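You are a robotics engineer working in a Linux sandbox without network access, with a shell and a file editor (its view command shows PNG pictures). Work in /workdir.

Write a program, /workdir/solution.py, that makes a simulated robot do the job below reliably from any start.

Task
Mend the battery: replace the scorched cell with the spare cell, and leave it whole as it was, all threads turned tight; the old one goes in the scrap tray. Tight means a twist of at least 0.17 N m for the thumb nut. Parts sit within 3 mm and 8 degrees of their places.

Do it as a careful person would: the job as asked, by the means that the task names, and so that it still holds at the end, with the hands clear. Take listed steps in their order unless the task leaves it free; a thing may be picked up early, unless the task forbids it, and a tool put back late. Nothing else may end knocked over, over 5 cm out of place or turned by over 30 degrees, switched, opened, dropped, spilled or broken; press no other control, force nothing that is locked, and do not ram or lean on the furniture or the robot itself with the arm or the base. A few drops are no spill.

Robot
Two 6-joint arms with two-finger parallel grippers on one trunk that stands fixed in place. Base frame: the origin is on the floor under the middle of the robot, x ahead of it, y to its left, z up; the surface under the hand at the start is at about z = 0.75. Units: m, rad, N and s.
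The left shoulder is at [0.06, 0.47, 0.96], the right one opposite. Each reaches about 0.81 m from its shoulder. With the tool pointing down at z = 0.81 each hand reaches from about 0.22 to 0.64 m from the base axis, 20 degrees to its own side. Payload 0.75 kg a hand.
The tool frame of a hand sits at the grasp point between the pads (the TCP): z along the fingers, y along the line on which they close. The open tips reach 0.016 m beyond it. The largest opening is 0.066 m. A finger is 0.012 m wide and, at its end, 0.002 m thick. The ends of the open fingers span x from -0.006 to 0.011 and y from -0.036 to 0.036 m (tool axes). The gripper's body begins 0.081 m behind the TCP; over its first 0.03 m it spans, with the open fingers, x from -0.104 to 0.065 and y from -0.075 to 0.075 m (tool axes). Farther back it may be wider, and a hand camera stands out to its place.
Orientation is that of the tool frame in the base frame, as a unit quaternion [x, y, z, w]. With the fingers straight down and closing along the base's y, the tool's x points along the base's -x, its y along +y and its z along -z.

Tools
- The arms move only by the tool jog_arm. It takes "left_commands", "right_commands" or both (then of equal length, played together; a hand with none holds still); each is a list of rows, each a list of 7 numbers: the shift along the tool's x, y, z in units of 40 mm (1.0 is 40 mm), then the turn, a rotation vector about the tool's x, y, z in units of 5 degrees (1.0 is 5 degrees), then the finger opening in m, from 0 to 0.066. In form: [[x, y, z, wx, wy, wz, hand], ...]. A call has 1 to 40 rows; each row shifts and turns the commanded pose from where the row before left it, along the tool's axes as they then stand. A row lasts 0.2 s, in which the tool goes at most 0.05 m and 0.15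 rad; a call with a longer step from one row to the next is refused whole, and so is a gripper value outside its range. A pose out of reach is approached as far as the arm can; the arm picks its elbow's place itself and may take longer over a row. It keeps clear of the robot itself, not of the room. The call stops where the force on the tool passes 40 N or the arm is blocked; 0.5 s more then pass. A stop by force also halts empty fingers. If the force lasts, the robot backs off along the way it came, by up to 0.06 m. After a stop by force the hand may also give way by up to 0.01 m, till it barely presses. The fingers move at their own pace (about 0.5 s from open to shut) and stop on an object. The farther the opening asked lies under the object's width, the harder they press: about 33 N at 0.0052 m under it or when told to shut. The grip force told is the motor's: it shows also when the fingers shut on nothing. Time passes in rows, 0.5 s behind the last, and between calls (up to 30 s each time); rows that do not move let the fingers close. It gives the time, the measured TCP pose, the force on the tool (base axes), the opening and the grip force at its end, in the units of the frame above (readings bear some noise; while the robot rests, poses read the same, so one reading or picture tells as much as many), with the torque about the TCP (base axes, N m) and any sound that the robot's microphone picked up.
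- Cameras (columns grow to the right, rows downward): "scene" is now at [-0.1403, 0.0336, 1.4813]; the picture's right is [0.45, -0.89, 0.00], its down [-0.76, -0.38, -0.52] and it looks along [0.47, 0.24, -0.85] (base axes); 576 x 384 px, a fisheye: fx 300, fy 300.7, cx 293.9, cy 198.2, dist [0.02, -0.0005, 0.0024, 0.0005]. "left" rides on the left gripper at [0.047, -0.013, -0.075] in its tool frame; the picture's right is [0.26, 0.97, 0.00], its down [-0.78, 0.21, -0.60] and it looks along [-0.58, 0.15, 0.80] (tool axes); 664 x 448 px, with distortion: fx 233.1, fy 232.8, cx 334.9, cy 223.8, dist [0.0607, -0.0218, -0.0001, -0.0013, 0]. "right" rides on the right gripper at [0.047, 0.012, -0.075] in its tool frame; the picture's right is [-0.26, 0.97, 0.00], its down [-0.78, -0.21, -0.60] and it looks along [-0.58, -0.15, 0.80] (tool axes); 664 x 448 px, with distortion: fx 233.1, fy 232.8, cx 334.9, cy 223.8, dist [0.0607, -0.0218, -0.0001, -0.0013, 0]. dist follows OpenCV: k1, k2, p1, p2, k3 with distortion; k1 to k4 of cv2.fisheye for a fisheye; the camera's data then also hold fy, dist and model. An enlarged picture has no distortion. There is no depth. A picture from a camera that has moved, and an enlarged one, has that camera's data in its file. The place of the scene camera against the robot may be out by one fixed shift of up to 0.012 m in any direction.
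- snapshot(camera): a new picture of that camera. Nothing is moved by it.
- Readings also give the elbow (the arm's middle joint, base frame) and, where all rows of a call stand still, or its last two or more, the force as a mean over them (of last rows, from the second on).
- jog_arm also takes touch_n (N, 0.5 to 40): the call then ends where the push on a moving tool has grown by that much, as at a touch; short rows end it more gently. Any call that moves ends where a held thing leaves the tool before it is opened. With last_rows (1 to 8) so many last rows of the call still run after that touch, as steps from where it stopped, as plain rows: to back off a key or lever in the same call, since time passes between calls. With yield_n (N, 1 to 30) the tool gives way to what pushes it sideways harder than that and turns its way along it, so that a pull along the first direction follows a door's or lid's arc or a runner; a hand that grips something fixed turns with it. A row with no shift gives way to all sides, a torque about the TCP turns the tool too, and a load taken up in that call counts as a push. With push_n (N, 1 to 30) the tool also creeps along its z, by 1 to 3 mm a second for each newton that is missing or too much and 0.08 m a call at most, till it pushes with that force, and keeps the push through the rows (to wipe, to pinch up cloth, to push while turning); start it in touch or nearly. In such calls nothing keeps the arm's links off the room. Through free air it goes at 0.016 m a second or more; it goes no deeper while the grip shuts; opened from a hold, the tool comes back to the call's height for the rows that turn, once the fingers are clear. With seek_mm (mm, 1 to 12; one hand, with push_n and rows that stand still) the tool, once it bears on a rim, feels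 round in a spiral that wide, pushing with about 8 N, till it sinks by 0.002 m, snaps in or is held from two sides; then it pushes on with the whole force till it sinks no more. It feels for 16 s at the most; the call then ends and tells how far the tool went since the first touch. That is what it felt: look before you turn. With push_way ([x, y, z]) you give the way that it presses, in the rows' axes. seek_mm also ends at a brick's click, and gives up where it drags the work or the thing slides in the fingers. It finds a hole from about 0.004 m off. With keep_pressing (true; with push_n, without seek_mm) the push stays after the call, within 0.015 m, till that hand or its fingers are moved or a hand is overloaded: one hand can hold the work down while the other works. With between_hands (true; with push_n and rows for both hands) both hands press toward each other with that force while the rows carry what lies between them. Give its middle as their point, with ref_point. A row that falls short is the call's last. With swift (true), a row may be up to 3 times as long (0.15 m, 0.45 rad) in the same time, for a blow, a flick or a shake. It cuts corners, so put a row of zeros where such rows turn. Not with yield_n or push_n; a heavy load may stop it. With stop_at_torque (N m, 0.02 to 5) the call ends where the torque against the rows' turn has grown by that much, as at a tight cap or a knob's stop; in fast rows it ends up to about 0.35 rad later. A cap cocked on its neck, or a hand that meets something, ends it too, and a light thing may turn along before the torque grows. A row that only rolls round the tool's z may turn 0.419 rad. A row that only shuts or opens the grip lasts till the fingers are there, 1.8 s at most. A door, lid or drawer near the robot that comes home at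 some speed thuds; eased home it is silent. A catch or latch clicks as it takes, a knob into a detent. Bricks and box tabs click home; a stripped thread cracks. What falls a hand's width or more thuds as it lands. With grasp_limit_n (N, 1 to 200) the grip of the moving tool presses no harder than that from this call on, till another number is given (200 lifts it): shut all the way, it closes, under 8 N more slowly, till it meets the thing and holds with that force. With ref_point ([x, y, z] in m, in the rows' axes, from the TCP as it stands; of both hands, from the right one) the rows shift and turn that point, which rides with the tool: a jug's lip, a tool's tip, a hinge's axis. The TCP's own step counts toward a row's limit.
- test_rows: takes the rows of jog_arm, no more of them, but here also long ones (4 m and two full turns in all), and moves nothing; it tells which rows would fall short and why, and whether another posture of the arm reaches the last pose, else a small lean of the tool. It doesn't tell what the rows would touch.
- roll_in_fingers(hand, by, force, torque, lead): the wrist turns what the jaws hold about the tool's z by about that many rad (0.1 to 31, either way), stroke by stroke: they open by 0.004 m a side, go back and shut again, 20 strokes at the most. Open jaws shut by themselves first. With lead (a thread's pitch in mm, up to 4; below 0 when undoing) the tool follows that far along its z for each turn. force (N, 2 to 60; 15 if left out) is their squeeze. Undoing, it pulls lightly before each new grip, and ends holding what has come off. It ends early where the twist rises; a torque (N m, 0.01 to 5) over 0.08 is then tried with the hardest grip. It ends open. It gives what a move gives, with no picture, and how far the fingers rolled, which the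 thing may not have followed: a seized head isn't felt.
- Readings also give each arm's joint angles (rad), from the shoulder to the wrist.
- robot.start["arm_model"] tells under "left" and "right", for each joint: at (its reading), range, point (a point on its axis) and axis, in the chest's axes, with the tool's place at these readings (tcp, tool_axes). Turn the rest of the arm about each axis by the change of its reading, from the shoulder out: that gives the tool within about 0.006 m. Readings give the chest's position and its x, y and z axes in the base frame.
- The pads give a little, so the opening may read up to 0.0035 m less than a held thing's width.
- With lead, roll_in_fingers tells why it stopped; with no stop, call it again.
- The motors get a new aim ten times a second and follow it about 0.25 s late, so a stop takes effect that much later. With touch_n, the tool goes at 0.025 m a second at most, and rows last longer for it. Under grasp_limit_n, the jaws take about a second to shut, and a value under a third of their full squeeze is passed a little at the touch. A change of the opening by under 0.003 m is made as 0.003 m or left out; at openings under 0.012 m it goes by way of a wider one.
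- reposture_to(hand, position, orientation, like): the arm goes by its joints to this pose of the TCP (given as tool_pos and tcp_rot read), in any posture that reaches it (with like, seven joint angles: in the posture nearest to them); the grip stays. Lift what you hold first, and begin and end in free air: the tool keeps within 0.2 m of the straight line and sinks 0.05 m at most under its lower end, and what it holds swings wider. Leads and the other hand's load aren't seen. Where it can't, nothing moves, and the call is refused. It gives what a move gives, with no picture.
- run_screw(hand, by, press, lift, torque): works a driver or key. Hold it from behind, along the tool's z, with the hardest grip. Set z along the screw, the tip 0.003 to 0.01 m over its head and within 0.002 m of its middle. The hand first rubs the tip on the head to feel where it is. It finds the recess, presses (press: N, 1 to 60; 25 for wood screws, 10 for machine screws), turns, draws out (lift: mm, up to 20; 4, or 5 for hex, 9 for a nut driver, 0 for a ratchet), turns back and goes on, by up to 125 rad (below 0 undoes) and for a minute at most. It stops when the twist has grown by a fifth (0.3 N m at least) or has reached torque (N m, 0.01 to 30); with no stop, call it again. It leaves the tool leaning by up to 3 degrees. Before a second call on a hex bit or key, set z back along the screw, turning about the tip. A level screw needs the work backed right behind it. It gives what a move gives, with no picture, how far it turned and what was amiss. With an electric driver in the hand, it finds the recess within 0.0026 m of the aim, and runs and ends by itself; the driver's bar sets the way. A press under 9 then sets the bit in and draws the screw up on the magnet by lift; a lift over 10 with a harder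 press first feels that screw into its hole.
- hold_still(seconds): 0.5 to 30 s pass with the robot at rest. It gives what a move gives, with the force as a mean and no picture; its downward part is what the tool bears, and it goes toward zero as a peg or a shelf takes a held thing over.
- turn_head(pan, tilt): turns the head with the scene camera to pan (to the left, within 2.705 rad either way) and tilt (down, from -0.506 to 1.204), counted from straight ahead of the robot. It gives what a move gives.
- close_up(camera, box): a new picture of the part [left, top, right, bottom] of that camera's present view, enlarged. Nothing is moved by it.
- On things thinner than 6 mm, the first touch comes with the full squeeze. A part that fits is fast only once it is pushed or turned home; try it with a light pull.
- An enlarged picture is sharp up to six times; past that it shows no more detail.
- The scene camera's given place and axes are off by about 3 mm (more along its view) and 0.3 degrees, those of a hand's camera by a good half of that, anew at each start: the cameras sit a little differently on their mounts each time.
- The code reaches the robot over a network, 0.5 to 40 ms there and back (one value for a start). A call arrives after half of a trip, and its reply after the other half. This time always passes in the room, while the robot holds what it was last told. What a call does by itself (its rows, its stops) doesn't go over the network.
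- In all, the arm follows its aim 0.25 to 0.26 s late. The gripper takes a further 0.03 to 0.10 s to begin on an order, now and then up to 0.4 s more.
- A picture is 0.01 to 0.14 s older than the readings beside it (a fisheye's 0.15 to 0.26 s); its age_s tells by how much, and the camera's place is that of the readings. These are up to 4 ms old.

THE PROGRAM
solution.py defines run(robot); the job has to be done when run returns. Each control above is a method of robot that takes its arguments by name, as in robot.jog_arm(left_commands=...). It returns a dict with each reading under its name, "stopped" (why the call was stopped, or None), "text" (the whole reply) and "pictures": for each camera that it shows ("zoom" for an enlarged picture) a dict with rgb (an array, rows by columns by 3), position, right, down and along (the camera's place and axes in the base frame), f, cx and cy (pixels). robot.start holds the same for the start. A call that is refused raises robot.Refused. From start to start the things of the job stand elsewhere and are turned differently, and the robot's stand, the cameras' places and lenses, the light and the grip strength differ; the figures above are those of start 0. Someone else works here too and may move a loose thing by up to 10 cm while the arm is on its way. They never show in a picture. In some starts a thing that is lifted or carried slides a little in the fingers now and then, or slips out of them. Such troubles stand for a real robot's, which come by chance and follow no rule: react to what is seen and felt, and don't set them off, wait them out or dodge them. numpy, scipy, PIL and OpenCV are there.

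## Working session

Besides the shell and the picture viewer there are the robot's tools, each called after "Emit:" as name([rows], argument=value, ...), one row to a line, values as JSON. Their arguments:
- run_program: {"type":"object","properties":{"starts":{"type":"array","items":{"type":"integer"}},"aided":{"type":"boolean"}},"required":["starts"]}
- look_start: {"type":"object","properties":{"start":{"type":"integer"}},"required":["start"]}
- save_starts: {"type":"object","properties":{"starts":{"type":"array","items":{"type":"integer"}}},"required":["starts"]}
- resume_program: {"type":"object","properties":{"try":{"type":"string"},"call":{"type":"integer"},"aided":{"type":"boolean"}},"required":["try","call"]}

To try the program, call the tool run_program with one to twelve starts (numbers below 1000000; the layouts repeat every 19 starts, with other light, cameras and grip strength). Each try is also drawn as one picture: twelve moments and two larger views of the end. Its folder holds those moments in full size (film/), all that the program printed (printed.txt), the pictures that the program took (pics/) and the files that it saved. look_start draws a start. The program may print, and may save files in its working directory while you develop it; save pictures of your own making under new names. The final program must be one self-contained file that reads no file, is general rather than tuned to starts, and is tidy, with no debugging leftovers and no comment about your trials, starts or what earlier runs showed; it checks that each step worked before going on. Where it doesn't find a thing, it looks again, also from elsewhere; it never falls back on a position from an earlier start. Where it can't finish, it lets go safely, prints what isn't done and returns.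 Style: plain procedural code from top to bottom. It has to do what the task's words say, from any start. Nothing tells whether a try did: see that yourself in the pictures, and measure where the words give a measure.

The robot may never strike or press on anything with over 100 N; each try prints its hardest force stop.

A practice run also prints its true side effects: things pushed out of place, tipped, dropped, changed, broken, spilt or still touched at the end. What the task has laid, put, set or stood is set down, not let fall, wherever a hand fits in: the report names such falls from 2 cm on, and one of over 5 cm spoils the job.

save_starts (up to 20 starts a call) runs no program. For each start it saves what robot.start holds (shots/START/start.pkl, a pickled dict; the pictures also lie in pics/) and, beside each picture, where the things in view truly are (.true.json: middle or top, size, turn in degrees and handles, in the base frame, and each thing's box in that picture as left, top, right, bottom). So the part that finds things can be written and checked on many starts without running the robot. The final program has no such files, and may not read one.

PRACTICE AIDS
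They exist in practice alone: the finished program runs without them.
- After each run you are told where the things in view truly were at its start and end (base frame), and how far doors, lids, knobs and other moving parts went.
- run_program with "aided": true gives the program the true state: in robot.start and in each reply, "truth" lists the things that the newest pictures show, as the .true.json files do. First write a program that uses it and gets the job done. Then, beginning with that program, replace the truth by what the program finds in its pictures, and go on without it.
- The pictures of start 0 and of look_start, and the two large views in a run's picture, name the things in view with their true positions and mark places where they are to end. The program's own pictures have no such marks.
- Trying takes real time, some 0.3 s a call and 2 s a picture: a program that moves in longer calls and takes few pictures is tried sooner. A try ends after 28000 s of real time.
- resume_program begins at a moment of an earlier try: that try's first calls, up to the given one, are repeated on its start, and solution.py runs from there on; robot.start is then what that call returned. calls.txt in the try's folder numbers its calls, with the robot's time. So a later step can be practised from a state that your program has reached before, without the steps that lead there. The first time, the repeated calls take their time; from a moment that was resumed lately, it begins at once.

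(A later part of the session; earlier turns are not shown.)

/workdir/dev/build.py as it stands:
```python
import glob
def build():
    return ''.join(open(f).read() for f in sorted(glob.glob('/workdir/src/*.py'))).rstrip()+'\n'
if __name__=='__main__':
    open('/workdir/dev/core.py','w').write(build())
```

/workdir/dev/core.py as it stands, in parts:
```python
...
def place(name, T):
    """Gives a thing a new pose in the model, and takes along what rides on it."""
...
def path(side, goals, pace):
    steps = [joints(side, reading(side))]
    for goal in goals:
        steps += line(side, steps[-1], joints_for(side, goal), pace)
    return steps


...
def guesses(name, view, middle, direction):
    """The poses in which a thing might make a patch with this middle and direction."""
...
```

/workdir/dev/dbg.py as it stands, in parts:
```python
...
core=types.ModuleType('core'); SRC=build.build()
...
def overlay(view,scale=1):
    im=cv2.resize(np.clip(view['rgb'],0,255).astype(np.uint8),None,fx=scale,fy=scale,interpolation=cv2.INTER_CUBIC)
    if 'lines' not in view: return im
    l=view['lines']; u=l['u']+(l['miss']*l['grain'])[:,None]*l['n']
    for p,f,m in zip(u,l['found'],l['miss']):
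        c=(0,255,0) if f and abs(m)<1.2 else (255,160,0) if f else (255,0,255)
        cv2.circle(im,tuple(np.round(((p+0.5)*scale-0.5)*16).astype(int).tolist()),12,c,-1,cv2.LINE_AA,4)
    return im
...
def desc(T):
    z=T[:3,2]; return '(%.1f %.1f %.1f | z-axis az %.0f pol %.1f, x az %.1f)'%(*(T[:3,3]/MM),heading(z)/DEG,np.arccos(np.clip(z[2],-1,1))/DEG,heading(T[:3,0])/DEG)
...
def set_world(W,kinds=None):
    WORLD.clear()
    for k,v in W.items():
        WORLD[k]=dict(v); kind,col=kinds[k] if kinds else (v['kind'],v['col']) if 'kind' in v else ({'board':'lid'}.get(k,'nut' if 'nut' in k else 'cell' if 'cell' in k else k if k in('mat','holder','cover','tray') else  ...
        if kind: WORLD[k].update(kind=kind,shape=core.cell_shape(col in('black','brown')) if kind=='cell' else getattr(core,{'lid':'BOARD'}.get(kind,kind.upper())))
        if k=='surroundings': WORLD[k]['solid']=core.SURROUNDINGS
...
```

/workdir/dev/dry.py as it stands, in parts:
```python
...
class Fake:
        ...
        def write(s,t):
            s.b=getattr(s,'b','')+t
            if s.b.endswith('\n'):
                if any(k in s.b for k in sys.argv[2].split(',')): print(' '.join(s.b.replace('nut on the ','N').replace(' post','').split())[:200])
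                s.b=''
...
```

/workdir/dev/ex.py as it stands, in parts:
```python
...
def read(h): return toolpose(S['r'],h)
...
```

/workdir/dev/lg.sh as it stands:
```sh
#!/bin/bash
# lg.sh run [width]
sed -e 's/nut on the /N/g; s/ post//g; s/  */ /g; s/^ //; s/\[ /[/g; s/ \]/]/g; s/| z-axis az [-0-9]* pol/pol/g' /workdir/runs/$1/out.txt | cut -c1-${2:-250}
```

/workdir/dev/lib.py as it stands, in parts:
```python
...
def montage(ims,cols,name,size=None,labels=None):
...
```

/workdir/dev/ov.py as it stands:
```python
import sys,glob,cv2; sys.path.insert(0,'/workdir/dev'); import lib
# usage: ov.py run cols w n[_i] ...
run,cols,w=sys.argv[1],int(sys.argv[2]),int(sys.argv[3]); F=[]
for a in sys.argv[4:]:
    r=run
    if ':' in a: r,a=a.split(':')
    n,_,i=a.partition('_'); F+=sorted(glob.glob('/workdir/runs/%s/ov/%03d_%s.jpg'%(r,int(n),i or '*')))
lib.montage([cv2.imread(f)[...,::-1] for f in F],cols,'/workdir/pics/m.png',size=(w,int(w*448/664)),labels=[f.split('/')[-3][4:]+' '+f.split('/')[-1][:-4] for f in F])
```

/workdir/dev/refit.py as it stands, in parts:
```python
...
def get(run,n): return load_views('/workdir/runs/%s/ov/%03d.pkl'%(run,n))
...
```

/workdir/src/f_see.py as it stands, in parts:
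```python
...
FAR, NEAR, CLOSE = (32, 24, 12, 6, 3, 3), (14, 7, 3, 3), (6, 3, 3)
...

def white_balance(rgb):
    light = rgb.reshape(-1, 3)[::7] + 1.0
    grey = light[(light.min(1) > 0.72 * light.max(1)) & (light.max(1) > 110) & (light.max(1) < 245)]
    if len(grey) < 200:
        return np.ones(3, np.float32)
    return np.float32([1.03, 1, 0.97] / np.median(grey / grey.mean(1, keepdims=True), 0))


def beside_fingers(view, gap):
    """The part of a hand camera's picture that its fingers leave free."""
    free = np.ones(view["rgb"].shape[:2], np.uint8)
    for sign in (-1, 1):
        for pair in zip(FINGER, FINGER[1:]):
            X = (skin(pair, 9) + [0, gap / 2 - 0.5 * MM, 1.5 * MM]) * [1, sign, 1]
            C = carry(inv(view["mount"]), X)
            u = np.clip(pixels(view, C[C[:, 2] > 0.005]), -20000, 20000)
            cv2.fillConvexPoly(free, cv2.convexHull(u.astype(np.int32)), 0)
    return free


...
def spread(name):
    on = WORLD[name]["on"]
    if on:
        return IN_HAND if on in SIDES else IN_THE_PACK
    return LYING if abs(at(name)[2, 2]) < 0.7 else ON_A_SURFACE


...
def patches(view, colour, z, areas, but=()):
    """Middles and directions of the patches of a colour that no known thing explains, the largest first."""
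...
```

Emit:
run_program(starts=[19,21,22,24,25,26,27,28,31,32,34,37])

```text
start 19: the program ran to its end; ended at 37 s after 26 calls; force stops 0; side effects: none; picture: runs/022_start19/film.png
truly, at the start (base frame, m): spare cell middle [0.316, 0.106, 0.788], turned -173.0 degrees; contact board middle [0.4, -0.11, 0.842], turned -90.0 degrees; pack cover middle [0.4, -0.11, 0.837], turned -90.0 degrees; thumb nut middle [0.4, -0.022, 0.848], turned -90.0 degrees; thumb nut middle [0.4, -0.198, 0.848], turned -90.0 degrees; scrap top [0.329, 0.251, 0.754], turned -89.0 degrees; scrap tray middle [0.329, 0.251, 0.764], turned -89.0 degrees; battery pack holder middle [0.4, -0.11, 0.801], turned -90.0 degrees; repair board middle [0.38, -0.08, 0.76], turned -90.0 degrees; motor power cord middle [0.563, 0.242, 0.758]; table tennis ball middle [0.637, -0.18, 0.816], turned -90.0 degrees; battery pack leaflet middle [0.345, -0.516, 0.883], turned -92.0 degrees
truly, at the end (base frame, m): lithium cell middle [0.4, -0.053, 0.798], turned -90.0 degrees; lithium cell middle [0.4, -0.091, 0.798], turned -90.0 degrees; spare cell middle [0.316, 0.106, 0.788], turned -173.0 degrees; lithium cell middle [0.4, -0.167, 0.798], turned -90.0 degrees; contact board middle [0.4, -0.11, 0.842], turned -90.0 degrees; pack cover middle [0.4, -0.11, 0.837], turned -90.0 degrees; thumb nut middle [0.4, -0.022, 0.848], turned -90.0 degrees; thumb nut middle [0.4, -0.198, 0.848], turned -90.0 degrees; scorched cell middle [0.4, -0.129, 0.798], turned -90.0 degrees; scrap top [0.329, 0.251, 0.754], turned -89.0 degrees; battery pack leaflet middle [0.345, -0.516, 0.883], turned -92.0 degrees; scrap tray middle [0.329, 0.251, 0.764], turned -89.0 degrees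; battery pack holder middle [0.4, -0.11, 0.801], turned -90.0 degrees; repair board middle [0.38, -0.08, 0.76], turned -90.0 degrees; bench power switch middle [0.575, 0.45, 0.781], turned to 10.0 degrees (shut -10.0, open 10.0)
truly, parts that move: bench power switch turns from -10 (shut) to 10 (open) degrees: 10 at the start, 10 to 10 on the way, 10 at the end
Gave up, as the spare cell was not found. Not done: find a place for the lid; take off the nut on the red post; take off the nut on the black post; take off the lid; find the scorched cell; lay the scorched cell in the tray; put in the spare cell; put the lid on; put on and tighten the nut on the black post; put on and tighten the nut on the red post.

start 21: the program ran to its end; ended at 1134 s after 783 calls; force stops 0; side effects: none; picture: runs/022_start21/film.png
truly, at the start (base frame, m): lithium cell middle [0.45, -0.041, 0.798], turned -90.0 degrees; spare cell middle [0.452, 0.113, 0.788], turned 120.0 degrees; lithium cell middle [0.45, -0.117, 0.798], turned -90.0 degrees; contact board middle [0.45, -0.06, 0.842], turned -90.0 degrees; pack cover middle [0.45, -0.06, 0.837], turned -90.0 degrees; thumb nut middle [0.45, 0.028, 0.848], turned -90.0 degrees; thumb nut middle [0.45, -0.148, 0.848], turned -90.0 degrees; scorched cell middle [0.45, -0.079, 0.798], turned -90.0 degrees; scrap top [0.375, 0.27, 0.754], turned -96.0 degrees; battery pack holder middle [0.45, -0.06, 0.801], turned -90.0 degrees; repair board middle [0.43, -0.03, 0.76], turned -90.0 degrees; scrap tray middle [0.375, 0.27, 0.764], turned -96.0 degrees; barrel power plug middle [0.62, 0.097, 0.761], turned -124.0 degrees; battery pack leaflet middle [0.429, -0.467, 0.883], turned -96.0 degrees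; table tennis ball middle [0.687, -0.13, 0.816], turned -90.0 degrees; motor power cord middle [0.613, 0.292, 0.758]
truly, at the end (base frame, m): lithium cell middle [0.458, -0.122, 0.798], turned -91.0 degrees; contact board middle [0.459, -0.065, 0.842], turned -91.0 degrees; pack cover middle [0.459, -0.065, 0.837], turned -91.0 degrees; thumb nut middle [0.459, 0.023, 0.848], turned 113.0 degrees; thumb nut middle [0.458, -0.153, 0.848], turned 5.0 degrees; scorched cell middle [0.38, 0.267, 0.763], turned 174.0 degrees; scrap top [0.375, 0.27, 0.754], turned -96.0 degrees; battery pack leaflet middle [0.429, -0.467, 0.883], turned -96.0 degrees; scrap tray middle [0.375, 0.27, 0.764], turned -96.0 degrees
Trouble: the nut on the black post is not where it was thought to be.
Trouble: the nut on the red post is not where it was thought to be.
Gave up, as the scorched cell was not found. Not done: put on and tighten the nut on the red post.

start 22: the program ran to its end; ended at 32 s after 17 calls; force stops 0; side effects: none; picture: runs/022_start22/film.png
truly, at the start (base frame, m): lithium cell middle [0.4, -0.003, 0.798], turned -90.0 degrees; lithium cell middle [0.4, -0.041, 0.798], turned -90.0 degrees; spare cell middle [0.329, -0.061, 0.788], turned -70.0 degrees; lithium cell middle [0.4, -0.117, 0.798], turned -90.0 degrees; contact board middle [0.4, -0.06, 0.842], turned -90.0 degrees; pack cover middle [0.4, -0.06, 0.837], turned -90.0 degrees; thumb nut middle [0.4, 0.028, 0.848], turned -90.0 degrees; thumb nut middle [0.4, -0.148, 0.848], turned -90.0 degrees; scorched cell middle [0.4, -0.079, 0.798], turned -90.0 degrees; scrap top [0.384, 0.299, 0.754], turned -81.0 degrees; battery pack holder middle [0.4, -0.06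, 0.801], turned -90.0 degrees; repair board middle [0.38, -0.03, 0.76], turned -90.0 degrees; scrap tray middle [0.384, 0.299, 0.764], turned -81.0 degrees; barrel power plug middle [0.57, 0.097, 0.761], turned -124.0 degrees; table tennis ball middle [0.637, -0.13, 0.816], turned -90.0 degrees; motor power cord middle [0.563, 0.292, 0.758]
truly, at the end (base frame, m): lithium cell middle [0.4, -0.003, 0.798], turned -90.0 degrees; lithium cell middle [0.4, -0.041, 0.798], turned -90.0 degrees; spare cell middle [0.329, -0.061, 0.788], turned -70.0 degrees; lithium cell middle [0.4, -0.117, 0.798], turned -90.0 degrees; contact board middle [0.4, -0.06, 0.842], turned -90.0 degrees; pack cover middle [0.4, -0.06, 0.837], turned -90.0 degrees; thumb nut middle [0.4, 0.028, 0.848], turned -90.0 degrees; thumb nut middle [0.4, -0.148, 0.848], turned -90.0 degrees; scorched cell middle [0.4, -0.079, 0.798], turned -90.0 degrees; scrap top [0.384, 0.299, 0.754], turned -81.0 degrees; battery pack leaflet middle [0.389, -0.523, 0.883], turned -89.0 degrees; scrap tray middle [0.384, 0.299, 0.764], turned -81.0 degrees; battery pack holder middle [0.4, -0.06, 0.801], turned -90.0 degrees
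Gave up, as the right hand's camera does not find the mat. Not done: find a place for the lid; take off the nut on the red post; take off the nut on the black post; take off the lid; find the scorched cell; lay the scorched cell in the tray; put in the spare cell; put the lid on; put on and tighten the nut on the black post; put on and tighten the nut on the red post.

start 24: the program ran to its end; ended at 729 s after 555 calls; force stops 0; side effects: none; picture: runs/022_start24/film.png
truly, at the start (base frame, m): spare cell middle [0.462, 0.115, 0.788], turned -81.0 degrees; lithium cell middle [0.45, -0.117, 0.798], turned -90.0 degrees; contact board middle [0.45, -0.06, 0.842], turned -90.0 degrees; pack cover middle [0.45, -0.06, 0.837], turned -90.0 degrees; thumb nut middle [0.45, 0.028, 0.848], turned -90.0 degrees; thumb nut middle [0.45, -0.148, 0.848], turned -90.0 degrees; scorched cell middle [0.45, -0.079, 0.798], turned -90.0 degrees; scrap top [0.397, 0.284, 0.754], turned -99.0 degrees; scrap tray middle [0.397, 0.284, 0.764], turned -99.0 degrees; battery pack holder middle [0.45, -0.06, 0.801], turned -90.0 degrees; repair board middle [0.43, -0.03, 0.76], turned -90.0 degrees; battery pack leaflet middle [0.435, -0.468, 0.883], turned -87.0 degrees; barrel power plug middle [0.62, 0.097, 0.761], turned -124.0 degrees; motor power cord middle [0.613, 0.292, 0.758]; barrel power jack middle [0.646, 0.079, 0.76], turned -124.0 degrees; taped wire joint middle [0.641, 0.046, 0.755], turned -104.0 degrees
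truly, at the end (base frame, m): lithium cell middle [0.446, -0.002, 0.798], turned -89.0 degrees; contact board middle [0.449, -0.058, 0.842], turned -88.0 degrees; pack cover middle [0.449, -0.058, 0.837], turned -88.0 degrees; thumb nut middle [0.396, 0.087, 0.762], turned 85.0 degrees; thumb nut middle [0.383, -0.136, 0.762], turned -151.0 degrees; scorched cell middle [0.397, 0.283, 0.763], turned 171.0 degrees; scrap top [0.398, 0.284, 0.754], turned -99.0 degrees; battery pack leaflet middle [0.435, -0.468, 0.883], turned -87.0 degrees; scrap tray middle [0.398, 0.284, 0.764], turned -99.0 degrees
Trouble: the nut on the black post is not where it was thought to be.
Gave up, as the scorched cell was not found. Not done: put on and tighten the nut on the black post; put on and tighten the nut on the red post.

start 25: the program ran to its end; ended at 378 s after 358 calls; force stops 0; side effects: none; picture: runs/022_start25/film.png
truly, at the start (base frame, m): spare cell middle [0.419, -0.296, 0.782], turned -159.0 degrees; contact board middle [0.35, -0.16, 0.842], turned -90.0 degrees; pack cover middle [0.35, -0.16, 0.837], turned -90.0 degrees; thumb nut middle [0.35, -0.072, 0.848], turned -90.0 degrees; thumb nut middle [0.35, -0.248, 0.848], turned -90.0 degrees; scrap top [0.331, 0.215, 0.754], turned -77.0 degrees; repair board middle [0.33, -0.13, 0.76], turned -90.0 degrees; barrel power plug middle [0.52, -0.003, 0.761], turned -124.0 degrees; battery pack holder middle [0.35, -0.16, 0.801], turned -90.0 degrees; scrap tray middle [0.331, 0.215, 0.764], turned -77.0 degrees; barrel power jack middle [0.546, -0.021, 0.76], turned -124.0 degrees; taped wire joint middle [0.541, -0.054, 0.755], turned -104.0 degrees; motor power cord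 middle [0.513, 0.192, 0.758]; red spare wire middle [0.58, -0.016, 0.759]; orange extension wire middle [0.584, -0.017, 0.76]; brown extension wire middle [0.585, -0.019, 0.76]
truly, at the end (base frame, m): lithium cell middle [0.351, -0.103, 0.798], turned -89.0 degrees; lithium cell middle [0.352, -0.141, 0.798], turned -89.0 degrees; spare cell middle [0.419, -0.296, 0.782], turned -159.0 degrees; lithium cell middle [0.352, -0.217, 0.798], turned -89.0 degrees; contact board middle [0.481, -0.186, 0.761], turned -90.0 degrees; pack cover middle [0.481, -0.186, 0.756], turned -90.0 degrees; thumb nut middle [0.29, -0.005, 0.762], turned -152.0 degrees; thumb nut middle [0.281, -0.212, 0.762], turned 10.0 degrees; scorched cell middle [0.283, -0.154, 0.788], turned -104.0 degrees; scrap top [0.331, 0.215, 0.754], turned -77.0 degrees; battery pack leaflet middle [0.312, -0.584, 0.883], turned -83.0 degrees; battery pack holder middle [0.352, -0.16, 0.801], turned -89.0 degrees; repair board middle [0.33, -0.129, 0.76], turned -90.0 degrees; bench power switch middle [0.525, 0.4, 0.781], turned to 10.0 degrees (shut -10.0, open 10.0); table tennis ball middle [0.587, -0.23, 0.816], turned -90.0 degrees; scrap tray middle [0.331, 0.215, 0.764], turned -77.0 degrees
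truly, parts that move: bench power switch turns from -10 (shut) to 10 (open) degrees: 10 at the start, 10 to 10 on the way, 10 at the end
Trouble: the scorched cell is not where it was thought to be.
Trouble: the scorched cell is not where it was thought to be.
Trouble: the scorched cell is not where it was thought to be.
Trouble: the scorched cell is not where it was thought to be.
Trouble: the scorched cell is not where it was thought to be.
Gave up, as the scorched cell was not found. Not done: lay the scorched cell in the tray; put in the spare cell; put the lid on; put on and tighten the nut on the black post; put on and tighten the nut on the red post.

start 26: the program ran to its end; ended at 363 s after 304 calls; force stops 0; side effects: none; picture: runs/022_start26/film.png
truly, at the start (base frame, m): lithium cell middle [0.45, 0.047, 0.798], turned -90.0 degrees; spare cell middle [0.549, 0.19, 0.761], turned -93.0 degrees; lithium cell middle [0.45, -0.067, 0.798], turned -90.0 degrees; contact board middle [0.45, -0.01, 0.842], turned -90.0 degrees; pack cover middle [0.45, -0.01, 0.837], turned -90.0 degrees; thumb nut middle [0.45, 0.078, 0.848], turned -90.0 degrees; thumb nut middle [0.45, -0.098, 0.848], turned -90.0 degrees; scrap top [0.391, 0.352, 0.754], turned -121.0 degrees; scrap tray middle [0.391, 0.352, 0.764], turned -121.0 degrees; battery pack holder middle [0.45, -0.01, 0.801], turned -90.0 degrees; repair board middle [0.43, 0.02, 0.76], turned -90.0 degrees; barrel power plug middle [0.62, 0.147, 0.761], turned -124.0 degrees; motor power cord middle [0.613, 0.342, 0.758]; barrel power jack middle [0.646, 0.129, 0.76], turned -124.0 degrees; taped wire joint middle [0.641, 0.096, 0.755], turned -104.0 degrees; red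 spare wire middle [0.68, 0.134, 0.759]
truly, at the end (base frame, m): lithium cell middle [0.449, 0.047, 0.798], turned -90.0 degrees; lithium cell middle [0.449, 0.009, 0.798], turned -90.0 degrees; spare cell middle [0.549, 0.19, 0.761], turned -93.0 degrees; lithium cell middle [0.45, -0.067, 0.798], turned -90.0 degrees; contact board middle [0.303, 0.012, 0.761], turned -89.0 degrees; pack cover middle [0.304, 0.012, 0.756], turned -89.0 degrees; thumb nut middle [0.385, -0.099, 0.762], turned 122.0 degrees; scorched cell middle [0.392, 0.351, 0.763], turned -31.0 degrees; scrap top [0.391, 0.352, 0.754], turned -121.0 degrees; battery pack leaflet middle [0.409, -0.465, 0.883], turned -86.0 degrees; scrap tray middle [0.391, 0.352, 0.764], turned -121.0 degrees
truly, parts that move: bench power switch turns from -10 (shut) to 10 (open) degrees: 10 at the start, 10 to 10 on the way, 10 at the end
Gave up, as no hand has a way to move the spare cell. Not done: put in the spare cell; put the lid on; put on and tighten the nut on the black post; put on and tighten the nut on the red post.

start 27: the program ran to its end; ended at 375 s after 303 calls; force stops 0; side effects: none; picture: runs/022_start27/film.png
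truly, at the start (base frame, m): spare cell middle [0.317, 0.079, 0.788], turned 47.0 degrees; contact board middle [0.4, -0.01, 0.842], turned -90.0 degrees; pack cover middle [0.4, -0.01, 0.837], turned -90.0 degrees; thumb nut middle [0.4, 0.078, 0.848], turned -90.0 degrees; thumb nut middle [0.4, -0.098, 0.848], turned -90.0 degrees; scrap top [0.331, 0.344, 0.754], turned -78.0 degrees; battery pack holder middle [0.4, -0.01, 0.801], turned -90.0 degrees; repair board middle [0.38, 0.02, 0.76], turned -90.0 degrees; table tennis ball middle [0.637, -0.08, 0.816], turned -90.0 degrees; scrap tray middle [0.331, 0.344, 0.764], turned -78.0 degrees; small plastic cup middle [0.637, -0.08, 0.774], turned -90.0 degrees; taped wire joint middle [0.591, 0.096, 0.755], turned -104.0 degrees; yellow link wire middle [0.631, 0.006, 0.755]; barrel power plug middle [0.57, 0.147, 0.761], turned -124.0 degrees; white return wire middle [0.638, 0.027, 0.754]; barrel power jack middle [0.596, 0.129, 0.76], turned -124.0 degrees
truly, at the end (base frame, m): lithium cell middle [0.401, 0.047, 0.798], turned -90.0 degrees; lithium cell middle [0.401, 0.009, 0.798], turned -90.0 degrees; spare cell middle [0.317, 0.079, 0.788], turned 47.0 degrees; lithium cell middle [0.401, -0.067, 0.798], turned -90.0 degrees; contact board middle [0.256, -0.014, 0.761], turned -91.0 degrees; pack cover middle [0.256, -0.014, 0.756], turned -91.0 degrees; thumb nut middle [0.345, 0.138, 0.762], turned 167.0 degrees; thumb nut middle [0.333, -0.105, 0.762], turned 105.0 degrees; scorched cell middle [0.336, -0.045, 0.788], turned -104.0 degrees; scrap top [0.331, 0.344, 0.754], turned -78.0 degrees; battery pack leaflet middle [0.394, -0.467, 0.883], turned -91.0 degrees; scrap tray middle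 [0.331, 0.344, 0.764], turned -78.0 degrees
Trouble: the scorched cell is not where it was thought to be.
Trouble: the scorched cell is not where it was thought to be.
Trouble: the scorched cell is not where it was thought to be.
Trouble: the scorched cell is not where it was thought to be.
Trouble: the scorched cell is not where it was thought to be.
Trouble: the scorched cell is not where it was thought to be.
Gave up, as it went wrong too often. Not done: lay the scorched cell in the tray; put in the spare cell; put the lid on; put on and tighten the nut on the black post; put on and tighten the nut on the red post.

start 28: the program ran to its end; ended at 423 s after 381 calls; force stops 0; side effects: none; picture: runs/022_start28/film.png
truly, at the start (base frame, m): spare cell middle [0.265, 0.065, 0.759], turned 91.0 degrees; contact board middle [0.4, -0.06, 0.842], turned -90.0 degrees; pack cover middle [0.4, -0.06, 0.837], turned -90.0 degrees; thumb nut middle [0.4, 0.028, 0.848], turned -90.0 degrees; thumb nut middle [0.4, -0.148, 0.848], turned -90.0 degrees; scrap top [0.366, 0.267, 0.754], turned -91.0 degrees; battery pack holder middle [0.4, -0.06, 0.801], turned -90.0 degrees; scrap tray middle [0.366, 0.267, 0.764], turned -91.0 degrees; repair board middle [0.38, -0.03, 0.76], turned -90.0 degrees; barrel power plug middle [0.57, 0.097, 0.761], turned -124.0 degrees; barrel power jack middle [0.596, 0.079, 0.76], turned -124.0 degrees; table tennis ball middle [0.637, -0.13, 0.816], turned -90.0 degrees; taped wire joint middle [0.591, 0.046, 0.755], turned -104.0 degrees; motor power cord middle [0.563, 0.292, 0.758]; red spare wire middle [0.63, 0.084, 0.759]; orange extension wire middle [0.634, 0.083, 0.76]
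truly, at the end (base frame, m): lithium cell middle [0.398, -0.003, 0.798], turned -89.0 degrees; lithium cell middle [0.398, -0.041, 0.798], turned -89.0 degrees; spare cell middle [0.265, 0.065, 0.759], turned 91.0 degrees; lithium cell middle [0.399, -0.117, 0.798], turned -89.0 degrees; contact board middle [0.26, -0.081, 0.761], turned -89.0 degrees; pack cover middle [0.26, -0.081, 0.756], turned -89.0 degrees; thumb nut middle [0.417, 0.102, 0.762], turned -160.0 degrees; thumb nut middle [0.334, -0.138, 0.762], turned 121.0 degrees; scorched cell middle [0.37, 0.266, 0.763], turned 179.0 degrees; scrap top [0.367, 0.267, 0.754], turned -91.0 degrees; battery pack holder middle [0.398, -0.06, 0.801], turned -89.0 degrees; repair board middle [0.38, -0.03, 0.76], turned -90.0 degrees; barrel power plug middle [0.57, 0.097, 0.761], turned -124.0 degrees; scrap tray middle [0.367, 0.267, 0.764], turned -91.0 degrees; taped wire joint middle [0.591, 0.046, 0.755], turned -104.0 degrees; barrel power jack middle [0.596, 0.079, 0.76], turned -124.0 degrees
Trouble: the right hand did not get hold of the spare cell.
Trouble: the left arm was stopped on its way: stopped in row 14 (right hand): the arm was blocked (hand on the other arm); the commanded pose is now the measured one.
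Gave up, as the scorched cell was not found. Not done: put in the spare cell; put the lid on; put on and tighten the nut on the black post; put on and tighten the nut on the red post.

start 31: the program ran to its end; ended at 340 s after 311 calls; force stops 0; side effects: none; picture: runs/022_start31/film.png
truly, at the start (base frame, m): spare cell middle [0.448, 0.082, 0.761], turned -96.0 degrees; contact board middle [0.35, -0.11, 0.842], turned -90.0 degrees; pack cover middle [0.35, -0.11, 0.837], turned -90.0 degrees; thumb nut middle [0.35, -0.022, 0.848], turned -90.0 degrees; thumb nut middle [0.35, -0.198, 0.848], turned -90.0 degrees; scrap top [0.319, 0.231, 0.754], turned -57.0 degrees; scrap tray middle [0.319, 0.231, 0.764], turned -57.0 degrees; barrel power plug middle [0.519, 0.047, 0.76], turned -124.0 degrees; repair board middle [0.33, -0.08, 0.76], turned -90.0 degrees; motor power cord middle [0.513, 0.242, 0.758]; battery pack holder middle [0.35, -0.11, 0.801], turned -90.0 degrees; barrel power jack middle [0.546, 0.029, 0.76], turned -124.0 degrees; red spare wire middle [0.58, 0.034, 0.76]; orange extension wire middle [0.584, 0.033, 0.76]; brown extension wire middle [0.585, 0.031, 0.76]; table tennis ball middle [0.587, -0.18, 0.816], turned -90.0 degrees
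truly, at the end (base frame, m): lithium cell middle [0.351, -0.052, 0.798], turned -90.0 degrees; lithium cell middle [0.351, -0.09, 0.798], turned -90.0 degrees; spare cell middle [0.448, 0.082, 0.761], turned -96.0 degrees; lithium cell middle [0.351, -0.166, 0.798], turned -90.0 degrees; contact board middle [0.482, -0.164, 0.761], turned -90.0 degrees; pack cover middle [0.482, -0.164, 0.756], turned -90.0 degrees; thumb nut middle [0.277, 0.017, 0.762], turned 171.0 degrees; thumb nut middle [0.281, -0.193, 0.762], turned 77.0 degrees; scorched cell middle [0.284, -0.105, 0.788], turned -105.0 degrees; scrap top [0.319, 0.231, 0.754], turned -57.0 degrees; battery pack leaflet middle [0.32, -0.527, 0.883], turned -82.0 degrees; battery pack holder middle [0.351, -0.109, 0.801], turned -90.0 degrees; repair board middle [0.33, -0.079, 0.76], turned -90.0 degrees
truly, parts that move: bench power switch turns from -10 (shut) to 10 (open) degrees: 10 at the start, 10 to 10 on the way, 10 at the end
Trouble: the left hand did not get hold of the scorched cell.
Trouble: the scorched cell is not where it was thought to be.
Trouble: the scorched cell is not where it was thought to be.
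Trouble: the scorched cell is not where it was thought to be.
Trouble: the scorched cell is not where it was thought to be.
Trouble: the scorched cell is not where it was thought to be.
Gave up, as it went wrong too often. Not done: lay the scorched cell in the tray; put in the spare cell; put the lid on; put on and tighten the nut on the black post; put on and tighten the nut on the red post.

start 32: the program ran to its end; ended at 501 s after 526 calls; force stops 0; side effects: none; picture: runs/022_start32/film.png
truly, at the start (base frame, m): lithium cell middle [0.4, -0.191, 0.798], turned -90.0 degrees; spare cell middle [0.432, -0.04, 0.788], turned -29.0 degrees; lithium cell middle [0.4, -0.267, 0.798], turned -90.0 degrees; contact board middle [0.4, -0.21, 0.842], turned -90.0 degrees; pack cover middle [0.4, -0.21, 0.837], turned -90.0 degrees; thumb nut middle [0.4, -0.122, 0.848], turned -90.0 degrees; thumb nut middle [0.4, -0.298, 0.848], turned -90.0 degrees; scorched cell middle [0.4, -0.229, 0.798], turned -90.0 degrees; scrap top [0.398, 0.142, 0.754], turned -85.0 degrees; battery pack holder middle [0.4, -0.21, 0.801], turned -90.0 degrees; repair board middle [0.38, -0.18, 0.76], turned -90.0 degrees; table tennis ball middle [0.637, -0.28, 0.816], turned -90.0 degrees; scrap tray middle [0.398, 0.142, 0.764], turned -85.0 degrees; small plastic cup middle [0.637, -0.28, 0.774], turned -90.0 degrees; battery pack leaflet middle [0.384, -0.613, 0.883], turned -93.0 degrees; yellow link wire middle [0.631, -0.194, 0.755]
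truly, at the end (base frame, m): spare cell middle [0.402, -0.228, 0.798], turned 16.0 degrees; lithium cell middle [0.401, -0.266, 0.798], turned -90.0 degrees; contact board middle [0.402, -0.209, 0.842], turned -90.0 degrees; pack cover middle [0.402, -0.209, 0.837], turned -90.0 degrees; thumb nut middle [0.34, -0.05, 0.762], turned -86.0 degrees; thumb nut middle [0.334, -0.286, 0.762], turned -22.0 degrees; scorched cell middle [0.398, 0.141, 0.763], turned -176.0 degrees; scrap top [0.398, 0.142, 0.754], turned -85.0 degrees; battery pack holder middle [0.401, -0.209, 0.801], turned -90.0 degrees; repair board middle [0.381, -0.18, 0.76], turned -90.0 degrees; battery pack leaflet middle [0.384, -0.613, 0.883], turned -93.0 degrees; scrap tray middle [0.398, 0.142, 0.764], turned -85.0 degrees
truly, parts that move: bench power switch turns from -10 (shut) to 10 (open) degrees: 10 at the start, 10 to 10 on the way, 10 at the end; motor shaft turns from 0 (shut) to 360 (open) degrees: 0 at the start, 0 to 0 on the way, 0 at the end
Trouble: the nut on the black post is not where it was thought to be.
Trouble: the nut on the black post is not where it was thought to be.
Trouble: the nut on the black post is not where it was thought to be.
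Trouble: the nut on the black post is not where it was thought to be.
Trouble: the nut on the black post is not where it was thought to be.
Trouble: the nut on the black post is not where it was thought to be.
Gave up, as it went wrong too often. Not done: put on and tighten the nut on the black post; put on and tighten the nut on the red post.

start 34: the program ran to its end; ended at 302 s after 282 calls; force stops 0; side effects: none; picture: runs/022_start34/film.png
truly, at the start (base frame, m): spare cell middle [0.451, -0.023, 0.759], turned -91.0 degrees; contact board middle [0.35, -0.16, 0.842], turned -90.0 degrees; pack cover middle [0.35, -0.16, 0.837], turned -90.0 degrees; thumb nut middle [0.35, -0.072, 0.848], turned -90.0 degrees; thumb nut middle [0.35, -0.248, 0.848], turned -90.0 degrees; scrap top [0.252, 0.208, 0.754], turned -76.0 degrees; scrap tray middle [0.252, 0.208, 0.764], turned -76.0 degrees; table tennis ball middle [0.587, -0.23, 0.816], turned -90.0 degrees; battery pack holder middle [0.35, -0.16, 0.801], turned -90.0 degrees; repair board middle [0.33, -0.13, 0.76], turned -90.0 degrees; small plastic cup middle [0.587, -0.23, 0.774], turned -90.0 degrees; barrel power plug middle [0.52, -0.003, 0.761], turned -125.0 degrees; motor power cord middle [0.513, 0.192, 0.758]; battery pack leaflet middle [0.28, -0.592, 0.883], turned -90.0 degrees; barrel power jack middle [0.546, -0.021, 0.76], turned -125.0 degrees; table tennis ball middle [0.565, -0.495, 0.774], turned -90.0 degrees
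truly, at the end (base frame, m): lithium cell middle [0.351, -0.102, 0.798], turned -90.0 degrees; lithium cell middle [0.351, -0.14, 0.798], turned -90.0 degrees; spare cell middle [0.451, -0.023, 0.759], turned -91.0 degrees; lithium cell middle [0.35, -0.216, 0.798], turned -90.0 degrees; contact board middle [0.485, -0.168, 0.761], turned -91.0 degrees; pack cover middle [0.485, -0.168, 0.756], turned -91.0 degrees; thumb nut middle [0.287, 0.012, 0.762], turned -91.0 degrees; thumb nut middle [0.277, -0.047, 0.762], turned 89.0 degrees; scorched cell middle [0.286, -0.15, 0.788], turned -105.0 degrees; scrap top [0.252, 0.208, 0.754], turned -76.0 degrees; battery pack leaflet middle [0.28, -0.592, 0.883], turned -90.0 degrees; battery pack holder middle [0.351, -0.159, 0.801], turned -90.0 degrees; repair board middle [0.331, -0.129, 0.76], turned -90.0 degrees; table tennis ball middle [0.587, -0.23, 0.816], turned -90.0 degrees
truly, parts that move: bench power switch turns from -10 (shut) to 10 (open) degrees: 10 at the start, 10 to 10 on the way, 10 at the end; motor shaft turns from 0 (shut) to 360 (open) degrees: 0 at the start, 0 to 0 on the way, 0 at the end
Trouble: the scorched cell is not where it was thought to be.
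Trouble: the scorched cell is not where it was thought to be.
Trouble: the scorched cell is not where it was thought to be.
Trouble: the scorched cell is not where it was thought to be.
Trouble: the scorched cell is not where it was thought to be.
Trouble: the scorched cell is not where it was thought to be.
Gave up, as it went wrong too often. Not done: lay the scorched cell in the tray; put in the spare cell; put the lid on; put on and tighten the nut on the black post; put on and tighten the nut on the red post.

start 37: the program ran to its end; ended at 624 s after 452 calls; force stops 0; side effects: none; picture: runs/022_start37/film.png
truly, at the start (base frame, m): lithium cell middle [0.45, -0.091, 0.798], turned -90.0 degrees; spare cell middle [0.389, 0.035, 0.788], turned 174.0 degrees; lithium cell middle [0.45, -0.167, 0.798], turned -90.0 degrees; contact board middle [0.45, -0.11, 0.842], turned -90.0 degrees; pack cover middle [0.45, -0.11, 0.837], turned -90.0 degrees; thumb nut middle [0.45, -0.022, 0.848], turned -90.0 degrees; thumb nut middle [0.45, -0.198, 0.848], turned -90.0 degrees; scorched cell middle [0.45, -0.129, 0.798], turned -90.0 degrees; scrap top [0.453, 0.251, 0.754], turned -86.0 degrees; scrap tray middle [0.453, 0.251, 0.764], turned -86.0 degrees; repair board middle [0.43, -0.08, 0.76], turned -90.0 degrees; battery pack holder middle [0.45, -0.11, 0.801], turned -90.0 degrees; barrel power plug middle [0.62, 0.047, 0.761], turned -124.0 degrees; motor power cord middle [0.613, 0.242, 0.758]; barrel power jack middle [0.646, 0.029, 0.76], turned -124.0 degrees; taped wire joint middle [0.641, -0.004, 0.755], turned -104.0 degrees
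truly, at the end (base frame, m): lithium cell middle [0.442, -0.052, 0.798], turned -87.0 degrees; lithium cell middle [0.444, -0.09, 0.798], turned -87.0 degrees; spare cell middle [0.39, 0.036, 0.788], turned 174.0 degrees; lithium cell middle [0.447, -0.166, 0.798], turned -87.0 degrees; contact board middle [0.305, -0.13, 0.761], turned -86.0 degrees; pack cover middle [0.305, -0.13, 0.756], turned -86.0 degrees; thumb nut middle [0.308, 0.047, 0.756], turned 164.0 degrees; thumb nut middle [0.382, -0.189, 0.762], turned 17.0 degrees; scorched cell middle [0.44, 0.249, 0.763], turned -175.0 degrees; scrap top [0.453, 0.251, 0.754], turned -86.0 degrees; battery pack leaflet middle [0.436, -0.552, 0.883], turned -84.0 degrees; scrap tray middle [0.453, 0.251, 0.764], turned -86.0 degrees; battery pack holder middle [0.445, -0.109, 0.801], turned -87.0 degrees
Trouble: the scorched cell is not where it was thought to be.
Gave up, as the scorched cell was not found. Not done: lay the scorched cell in the tray; put in the spare cell; put the lid on; put on and tighten the nut on the black post; put on and tighten the nut on the red post.
```

```bash
cd /workdir; for s in 19 22; do echo == $s; dev/lg.sh 022_start$s 200 | grep -v "move\|travel" | cut -c1-200 | head -24; done
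```

```text
== 19
4 6.1 guess#0 mat True (383.6 -84.9 756.0 pol 0.0, x az -0.7) mat 240/349
6 6.1 guess#1 holder True (401.2 -114.7 756.0 pol 0.0, x az -0.3) holder 485/609 first 5/9 second 7/9 third 0/9 fourth 6/8 board 5/32 cover 67/81 Nred 44/44 Nblack 60/61
6 6.1 guess#2 tray True (330.3 245.1 750.0 pol 0.0, x az 90.6) tray 46/46
7 6.1 guess#3 spare cell False (0.0 0.0 9000.0 pol 0.0, x az 0.0) 
10 6.1 guess#4 spare cell False (0.0 0.0 9000.0 pol 0.0, x az -0.0) 
12 11.4 look#5 right d [5.1 -4.3 0.2 -2.6 -2. 6.5] holder[1.5 0.7 -0. -0. 0. 0.5] | mat 180/191 holder 328/485 board 79/98 cover 67/69 Nred 55/55 Nblack 54/54 tray 25/25
13 11.4 guess#6 spare cell False (0.0 0.0 9000.0 pol 0.0, x az 0.0) 
15 14.6 look#7 right d [-0.4 0.5 0. -0.2 -0.2 0.4] | mat 42/42
18 24.5 look#8 left d [-1.2 -0.6 4.1 0.4 1.3 2.7] holder[-0.3 -1.3 0. 0. 0. -0.] | mat 71/79 holder 432/525 third 4/4 fourth 4/4 board 41/85 cover 76/91 Nred 54/54 Nblack 65/65
19 24.5 guess#9 spare cell False (0.0 0.0 9000.0 pol 0.0, x az 0.0) 
20 24.5 guess#10 spare cell False (0.0 0.0 9000.0 pol 0.0, x az -0.0) 
22 29.0 look#11 left d [4.9 -4.8 2.4 0.6 0.3 0.6] holder[1.5 0.8 0. 0. -0. 0.5] tray[-1.2 -0.1 -0. 0. 0. 1.4] | mat 196/210 holder 85/103 cover 21/21 Nred 29/30 tray 68/68
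23 29.0 guess#12 spare cell False (0.0 0.0 9000.0 pol 0.0, x az 0.0) 
25 32.1 look#13 left d [-0.5 1.9 -1.2 -1.1 -0.1 -0.3] holder[-0.8 -0.5 -0. -0. -0. -0.] | mat 87/87 holder 124/126 cover 12/12 Nred 21/30
25 32.1 PRINT Gave up, as the spare cell was not found. Not done: find a place for the lid; take off the Nred; take off the Nblack; take off the lid; find the scorched cell; lay the scorched cell in t
25 32.1 STEP take_hands_clear
26 36.5 CHECKPOINT take_hands_clear calls 26
26 36.5 END real 65 cpu 4
== 22
4 7.8 guess#0 mat True (385.9 -24.7 756.0 pol 0.0, x az -0.3) mat 218/317
6 7.8 guess#1 holder True (398.6 -56.9 756.0 pol 0.0, x az 0.1) holder 491/629 first 6/10 second 6/9 third 0/9 fourth 7/9 board 0/29 cover 67/79 Nred 56/56 Nblack 60/60
6 7.8 guess#2 tray True (380.3 299.3 750.0 pol 0.0, x az 99.0) tray 46/46
7 7.8 guess#3 spare cell True (327.0 -58.3 788.5 pol 0.0, x az 1.4) spare 147/163
9 12.7 look#4 left d [-1.1 2.8 -0.8 -0.2 -0.1 4.] spare[0.8 0.6 -0. -0. 0. 0.1] | mat 233/233 holder 301/377 board 22/45 cover 76/84 Nred 54/54 Nblack 67/67 tray 18/18 spare 33/33
12 21.6 look#5 right d [-3.9 1.5 0.8 0.5 0.8 0.4] holder[-1.5 -1.3 0. 0. 0. -0.5] spare[-1.9 -1.1 -0. 0. 0. -0.4] | mat 56/227 holder 245/520 board 0/74 cover 12/66 Nred 32/57 Nblack 47/52 tray 32/32 
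14 23.9 look#6 right d [-0.1 -0.1 0.1 0. -0. -0.] spare[-0.4 -0.3 0. -0. 0. 1.] | mat 52/236 holder 326/587 first 4/4 cover 21/63 Nred 27/59 Nblack 58/59 tray 44/44 spare 153/158
16 26.6 look#7 right d [0.4 -0.5 -0.1 -0.2 0.2 -0.] | mat 0/78 holder 12/99 board 0/91 cover 2/32 Nred 63/63 Nblack 49/61 tray 10/10 spare 101/101
16 26.6 PRINT Gave up, as the right hand's camera does not find the mat. Not done: find a place for the lid; take off the Nred; take off the Nblack; take off the lid; find the scorched cell; lay the s
16 26.6 STEP take_hands_clear
17 31.7 CHECKPOINT take_hands_clear calls 17
17 31.7 END real 49 cpu 3
```

```bash
cd /workdir && python dev/ov.py 022_start19 3 660 3 4 6 022_start22:5 022_start22:6 022_start22:2
```

```text
(no output)
```

View /workdir/pics/m.png

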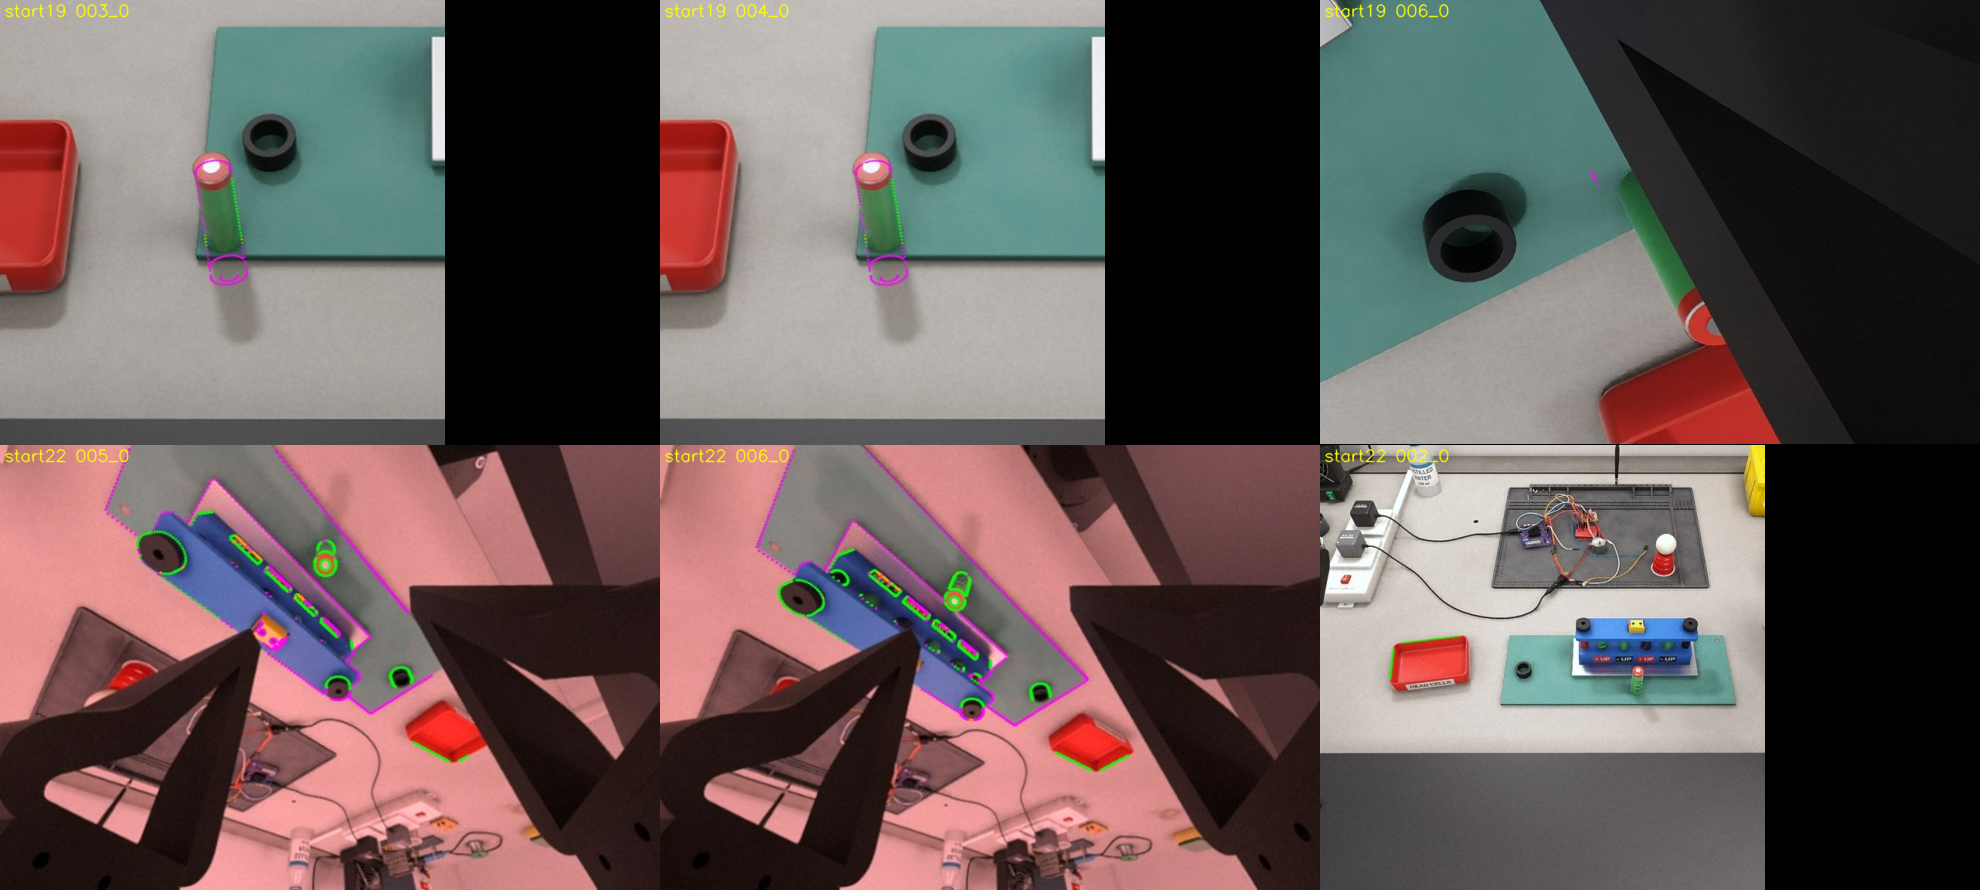

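```bash
cd /workdir && ls runs/022_start22/pics | head -30 | tr '\n' ' '; ls shots | tr '\n' ' '; cat > dev/t3.py <<'EOF'
import sys,glob; sys.path.insert(0,'/workdir/dev')
from dbg import *
np.set_printoptions(precision=2)
for r in sorted(glob.glob('/workdir/runs/022_*')):
    out=[]
    for cam in ('scene','left','right'):
        fs=sorted(f for f in glob.glob(r+'/pics/*_%s.png'%cam) if '/000_' not in f)
        if not fs: continue
        rgb=cv2.imread(fs[0])[...,::-1]
        light=rgb.reshape(-1,3)[::7]+1.0
        bright=light[light.min(1)>np.percentile(light.min(1),80)]
        out.append('%s %s %s %s'%(cam[0],white_balance(rgb),np.float32([1.03,1,0.97]/np.median(bright/bright.mean(1,keepdims=True),0)),np.median(bright,0).astype(int)))
    print(r[-2:],' | '.join(out))
EOF
python dev/t3.py
```

```text
000_left.json 000_left.png 000_right.json 000_right.png 000_scene.json 000_scene.png 005_scene.json 005_scene.png 006_scene.json 006_scene.png 007_zoom.json 007_zoom.png 008_zoom.json 008_zoom.png 010_left.json 010_left.png 014_right.json 014_right.png 017_right.json 017_right.png 019_right.json 019_right.png 0 1 10 11 12 13 14 15 16 17 18 2 3 4 5 6 7 8 9 19 s [0.97 1.   1.04] [0.97 1.   1.03] [195 183 173] | l [0.99 0.99 1.03] [0.99 0.99 1.02] [162 157 147] | r [0.99 1.   1.02] [0.99 1.   1.01] [172 166 158]
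21 s [0.98 1.01 1.  ] [0.99 1.01 1.  ] [198 188 185] | l [0.97 1.01 1.02] [0.98 1.01 1.01] [184 171 166] | r [0.98 1.01 1.01] [0.98 1.01 1.01] [188 178 174]
22 s [0.97 1.01 1.03] [0.97 1.01 1.02] [232 218 210] | l [1.   0.98 1.02] [1.   0.98 1.01] [193 192 180] | r [1.09 0.89 1.04] [0.85 1.03 1.19] [215 172 144]
24 s [1.   1.01 0.99] [1.   1.01 0.99] [208 200 197] | l [1.01 1.01 0.98] [1.01 1.01 0.98] [190 185 184] | r [1.   1.01 0.99] [1.   1.01 0.99] [184 178 176]
25 s [1.02 0.97 1.01] [1.02 0.98 1.  ] [198 202 190] | l [0.99 0.99 1.02] [0.99 0.99 1.02] [205 199 188] | r [0.99 0.99 1.02] [1.   0.99 1.02] [193 189 178]
26 s [0.97 0.99 1.05] [0.97 0.99 1.04] [165 157 146] | l [0.97 0.99 1.05] [0.97 0.99 1.04] [169 161 149] | r [0.95 0.99 1.07] [0.96 0.99 1.06] [176 164 149]
27 s [1.02 0.99 0.99] [1.03 0.99 0.98] [197 199 193] | l [1.   0.99 1.  ] [1.01 0.99 1.  ] [183 180 173] | r [0.98 0.99 1.03] [0.99 0.99 1.02] [179 173 164]
28 s [1.02 1.   0.97] [1.03 1.   0.97] [159 159 159] | l [0.98 1.   1.02] [0.98 1.   1.02] [175 167 160] | r [1. 1. 1.] [1. 1. 1.] [160 156 151]
31 s [0.97 1.   1.03] [0.97 1.   1.03] [191 180 170] | l [0.98 1.   1.02] [0.98 1.   1.02] [183 173 165] | r [0.97 1.01 1.03] [0.97 1.01 1.03] [175 163 154]
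32 s [0.99 0.99 1.03] [0.99 0.99 1.02] [202 196 186] | l [1.01 0.99 1.  ] [1.01 0.99 0.99] [219 217 212] | r [0.98 1.   1.02] [0.99 1.   1.01] [237 226 217]
34 s [0.97 0.99 1.04] [0.98 0.99 1.03] [180 172 161] | l [0.99 1.   1.02] [0.99 1.   1.01] [191 184 175] | r [0.94 0.99 1.08] [0.94 0.99 1.08] [189 174 155]
37 s [1.   0.99 1.  ] [1.01 1.   1.  ] [187 184 178] | l [1.03 1.   0.97] [1.03 1.   0.97] [166 166 166] | r [1.04 0.99 0.97] [1.04 0.99 0.97] [165 167 166]
```

```bash
cd /workdir && python - <<'EOF'
p='src/f_see.py'; s=open(p).read()
a=s.index('def white_balance'); b=s.index('def beside_fingers')
s=s[:a]+'''def white_balance(rgb):
    """The gains that make the table, the largest light thing in view, look as it should."""
    light = rgb[rgb.max(-1) < 252] + 1.0
    light = light[light.min(1) >= np.percentile(light.min(1), 80)]
    return np.float32([1.03, 1, 0.97] / np.median(light / light.mean(1, keepdims=True), 0))


'''+s[b:]
open(p,'w').write(s)
EOF
cat > dev/t4.py <<'EOF'
import sys; sys.path.insert(0,'/workdir/dev')
from refit import *
d=get('022_start19',3); set_world(d['world']); v=d['views'][0]; name='spare cell'
print(desc(at('mat')))
ims=[]
for m,dr in patches(v,'green',0.762,(150,2500),but=[name]):
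    print(m,dr)
    for T in guesses(name,v,m,dr):
        place(name,T); t=core.fit([v],[name],{name:spread(name)},FAR); print(desc(T),'->',desc(at(name)),t); ims.append(overlay(v)[100:450,150:400])
lib.montage(ims,4,'/workdir/pics/m.png',size=(400,560))
EOF
python dev/t4.py
```

```text
(383.0 -84.5 756.0 | z-axis az 107 pol 0.0, x az 0.5)
[0.3 0.1 0.8] 0.16514859466350942
(309.9 96.2 788.5 | z-axis az 0 pol 0.0, x az 0.0) -> (317.5 101.0 788.5 | z-axis az -38 pol 0.0, x az -1.6) {'spare cell': (89, 156)}
(309.9 96.2 788.5 | z-axis az 0 pol 180.0, x az 180.0) -> (313.0 100.3 788.5 | z-axis az 105 pol 180.0, x az -179.4) {'spare cell': (40, 126)}
(323.6 99.3 765.0 | z-axis az 9 pol 90.0, x az 9.5) -> (327.7 103.5 765.1 | z-axis az 12 pol 93.2, x az -165.6) {'spare cell': (52, 139)}
(323.6 99.3 765.0 | z-axis az -171 pol 90.0, x az -170.5) -> (323.0 102.5 765.0 | z-axis az -169 pol 90.0, x az -35.3) {'spare cell': (21, 165)}
```

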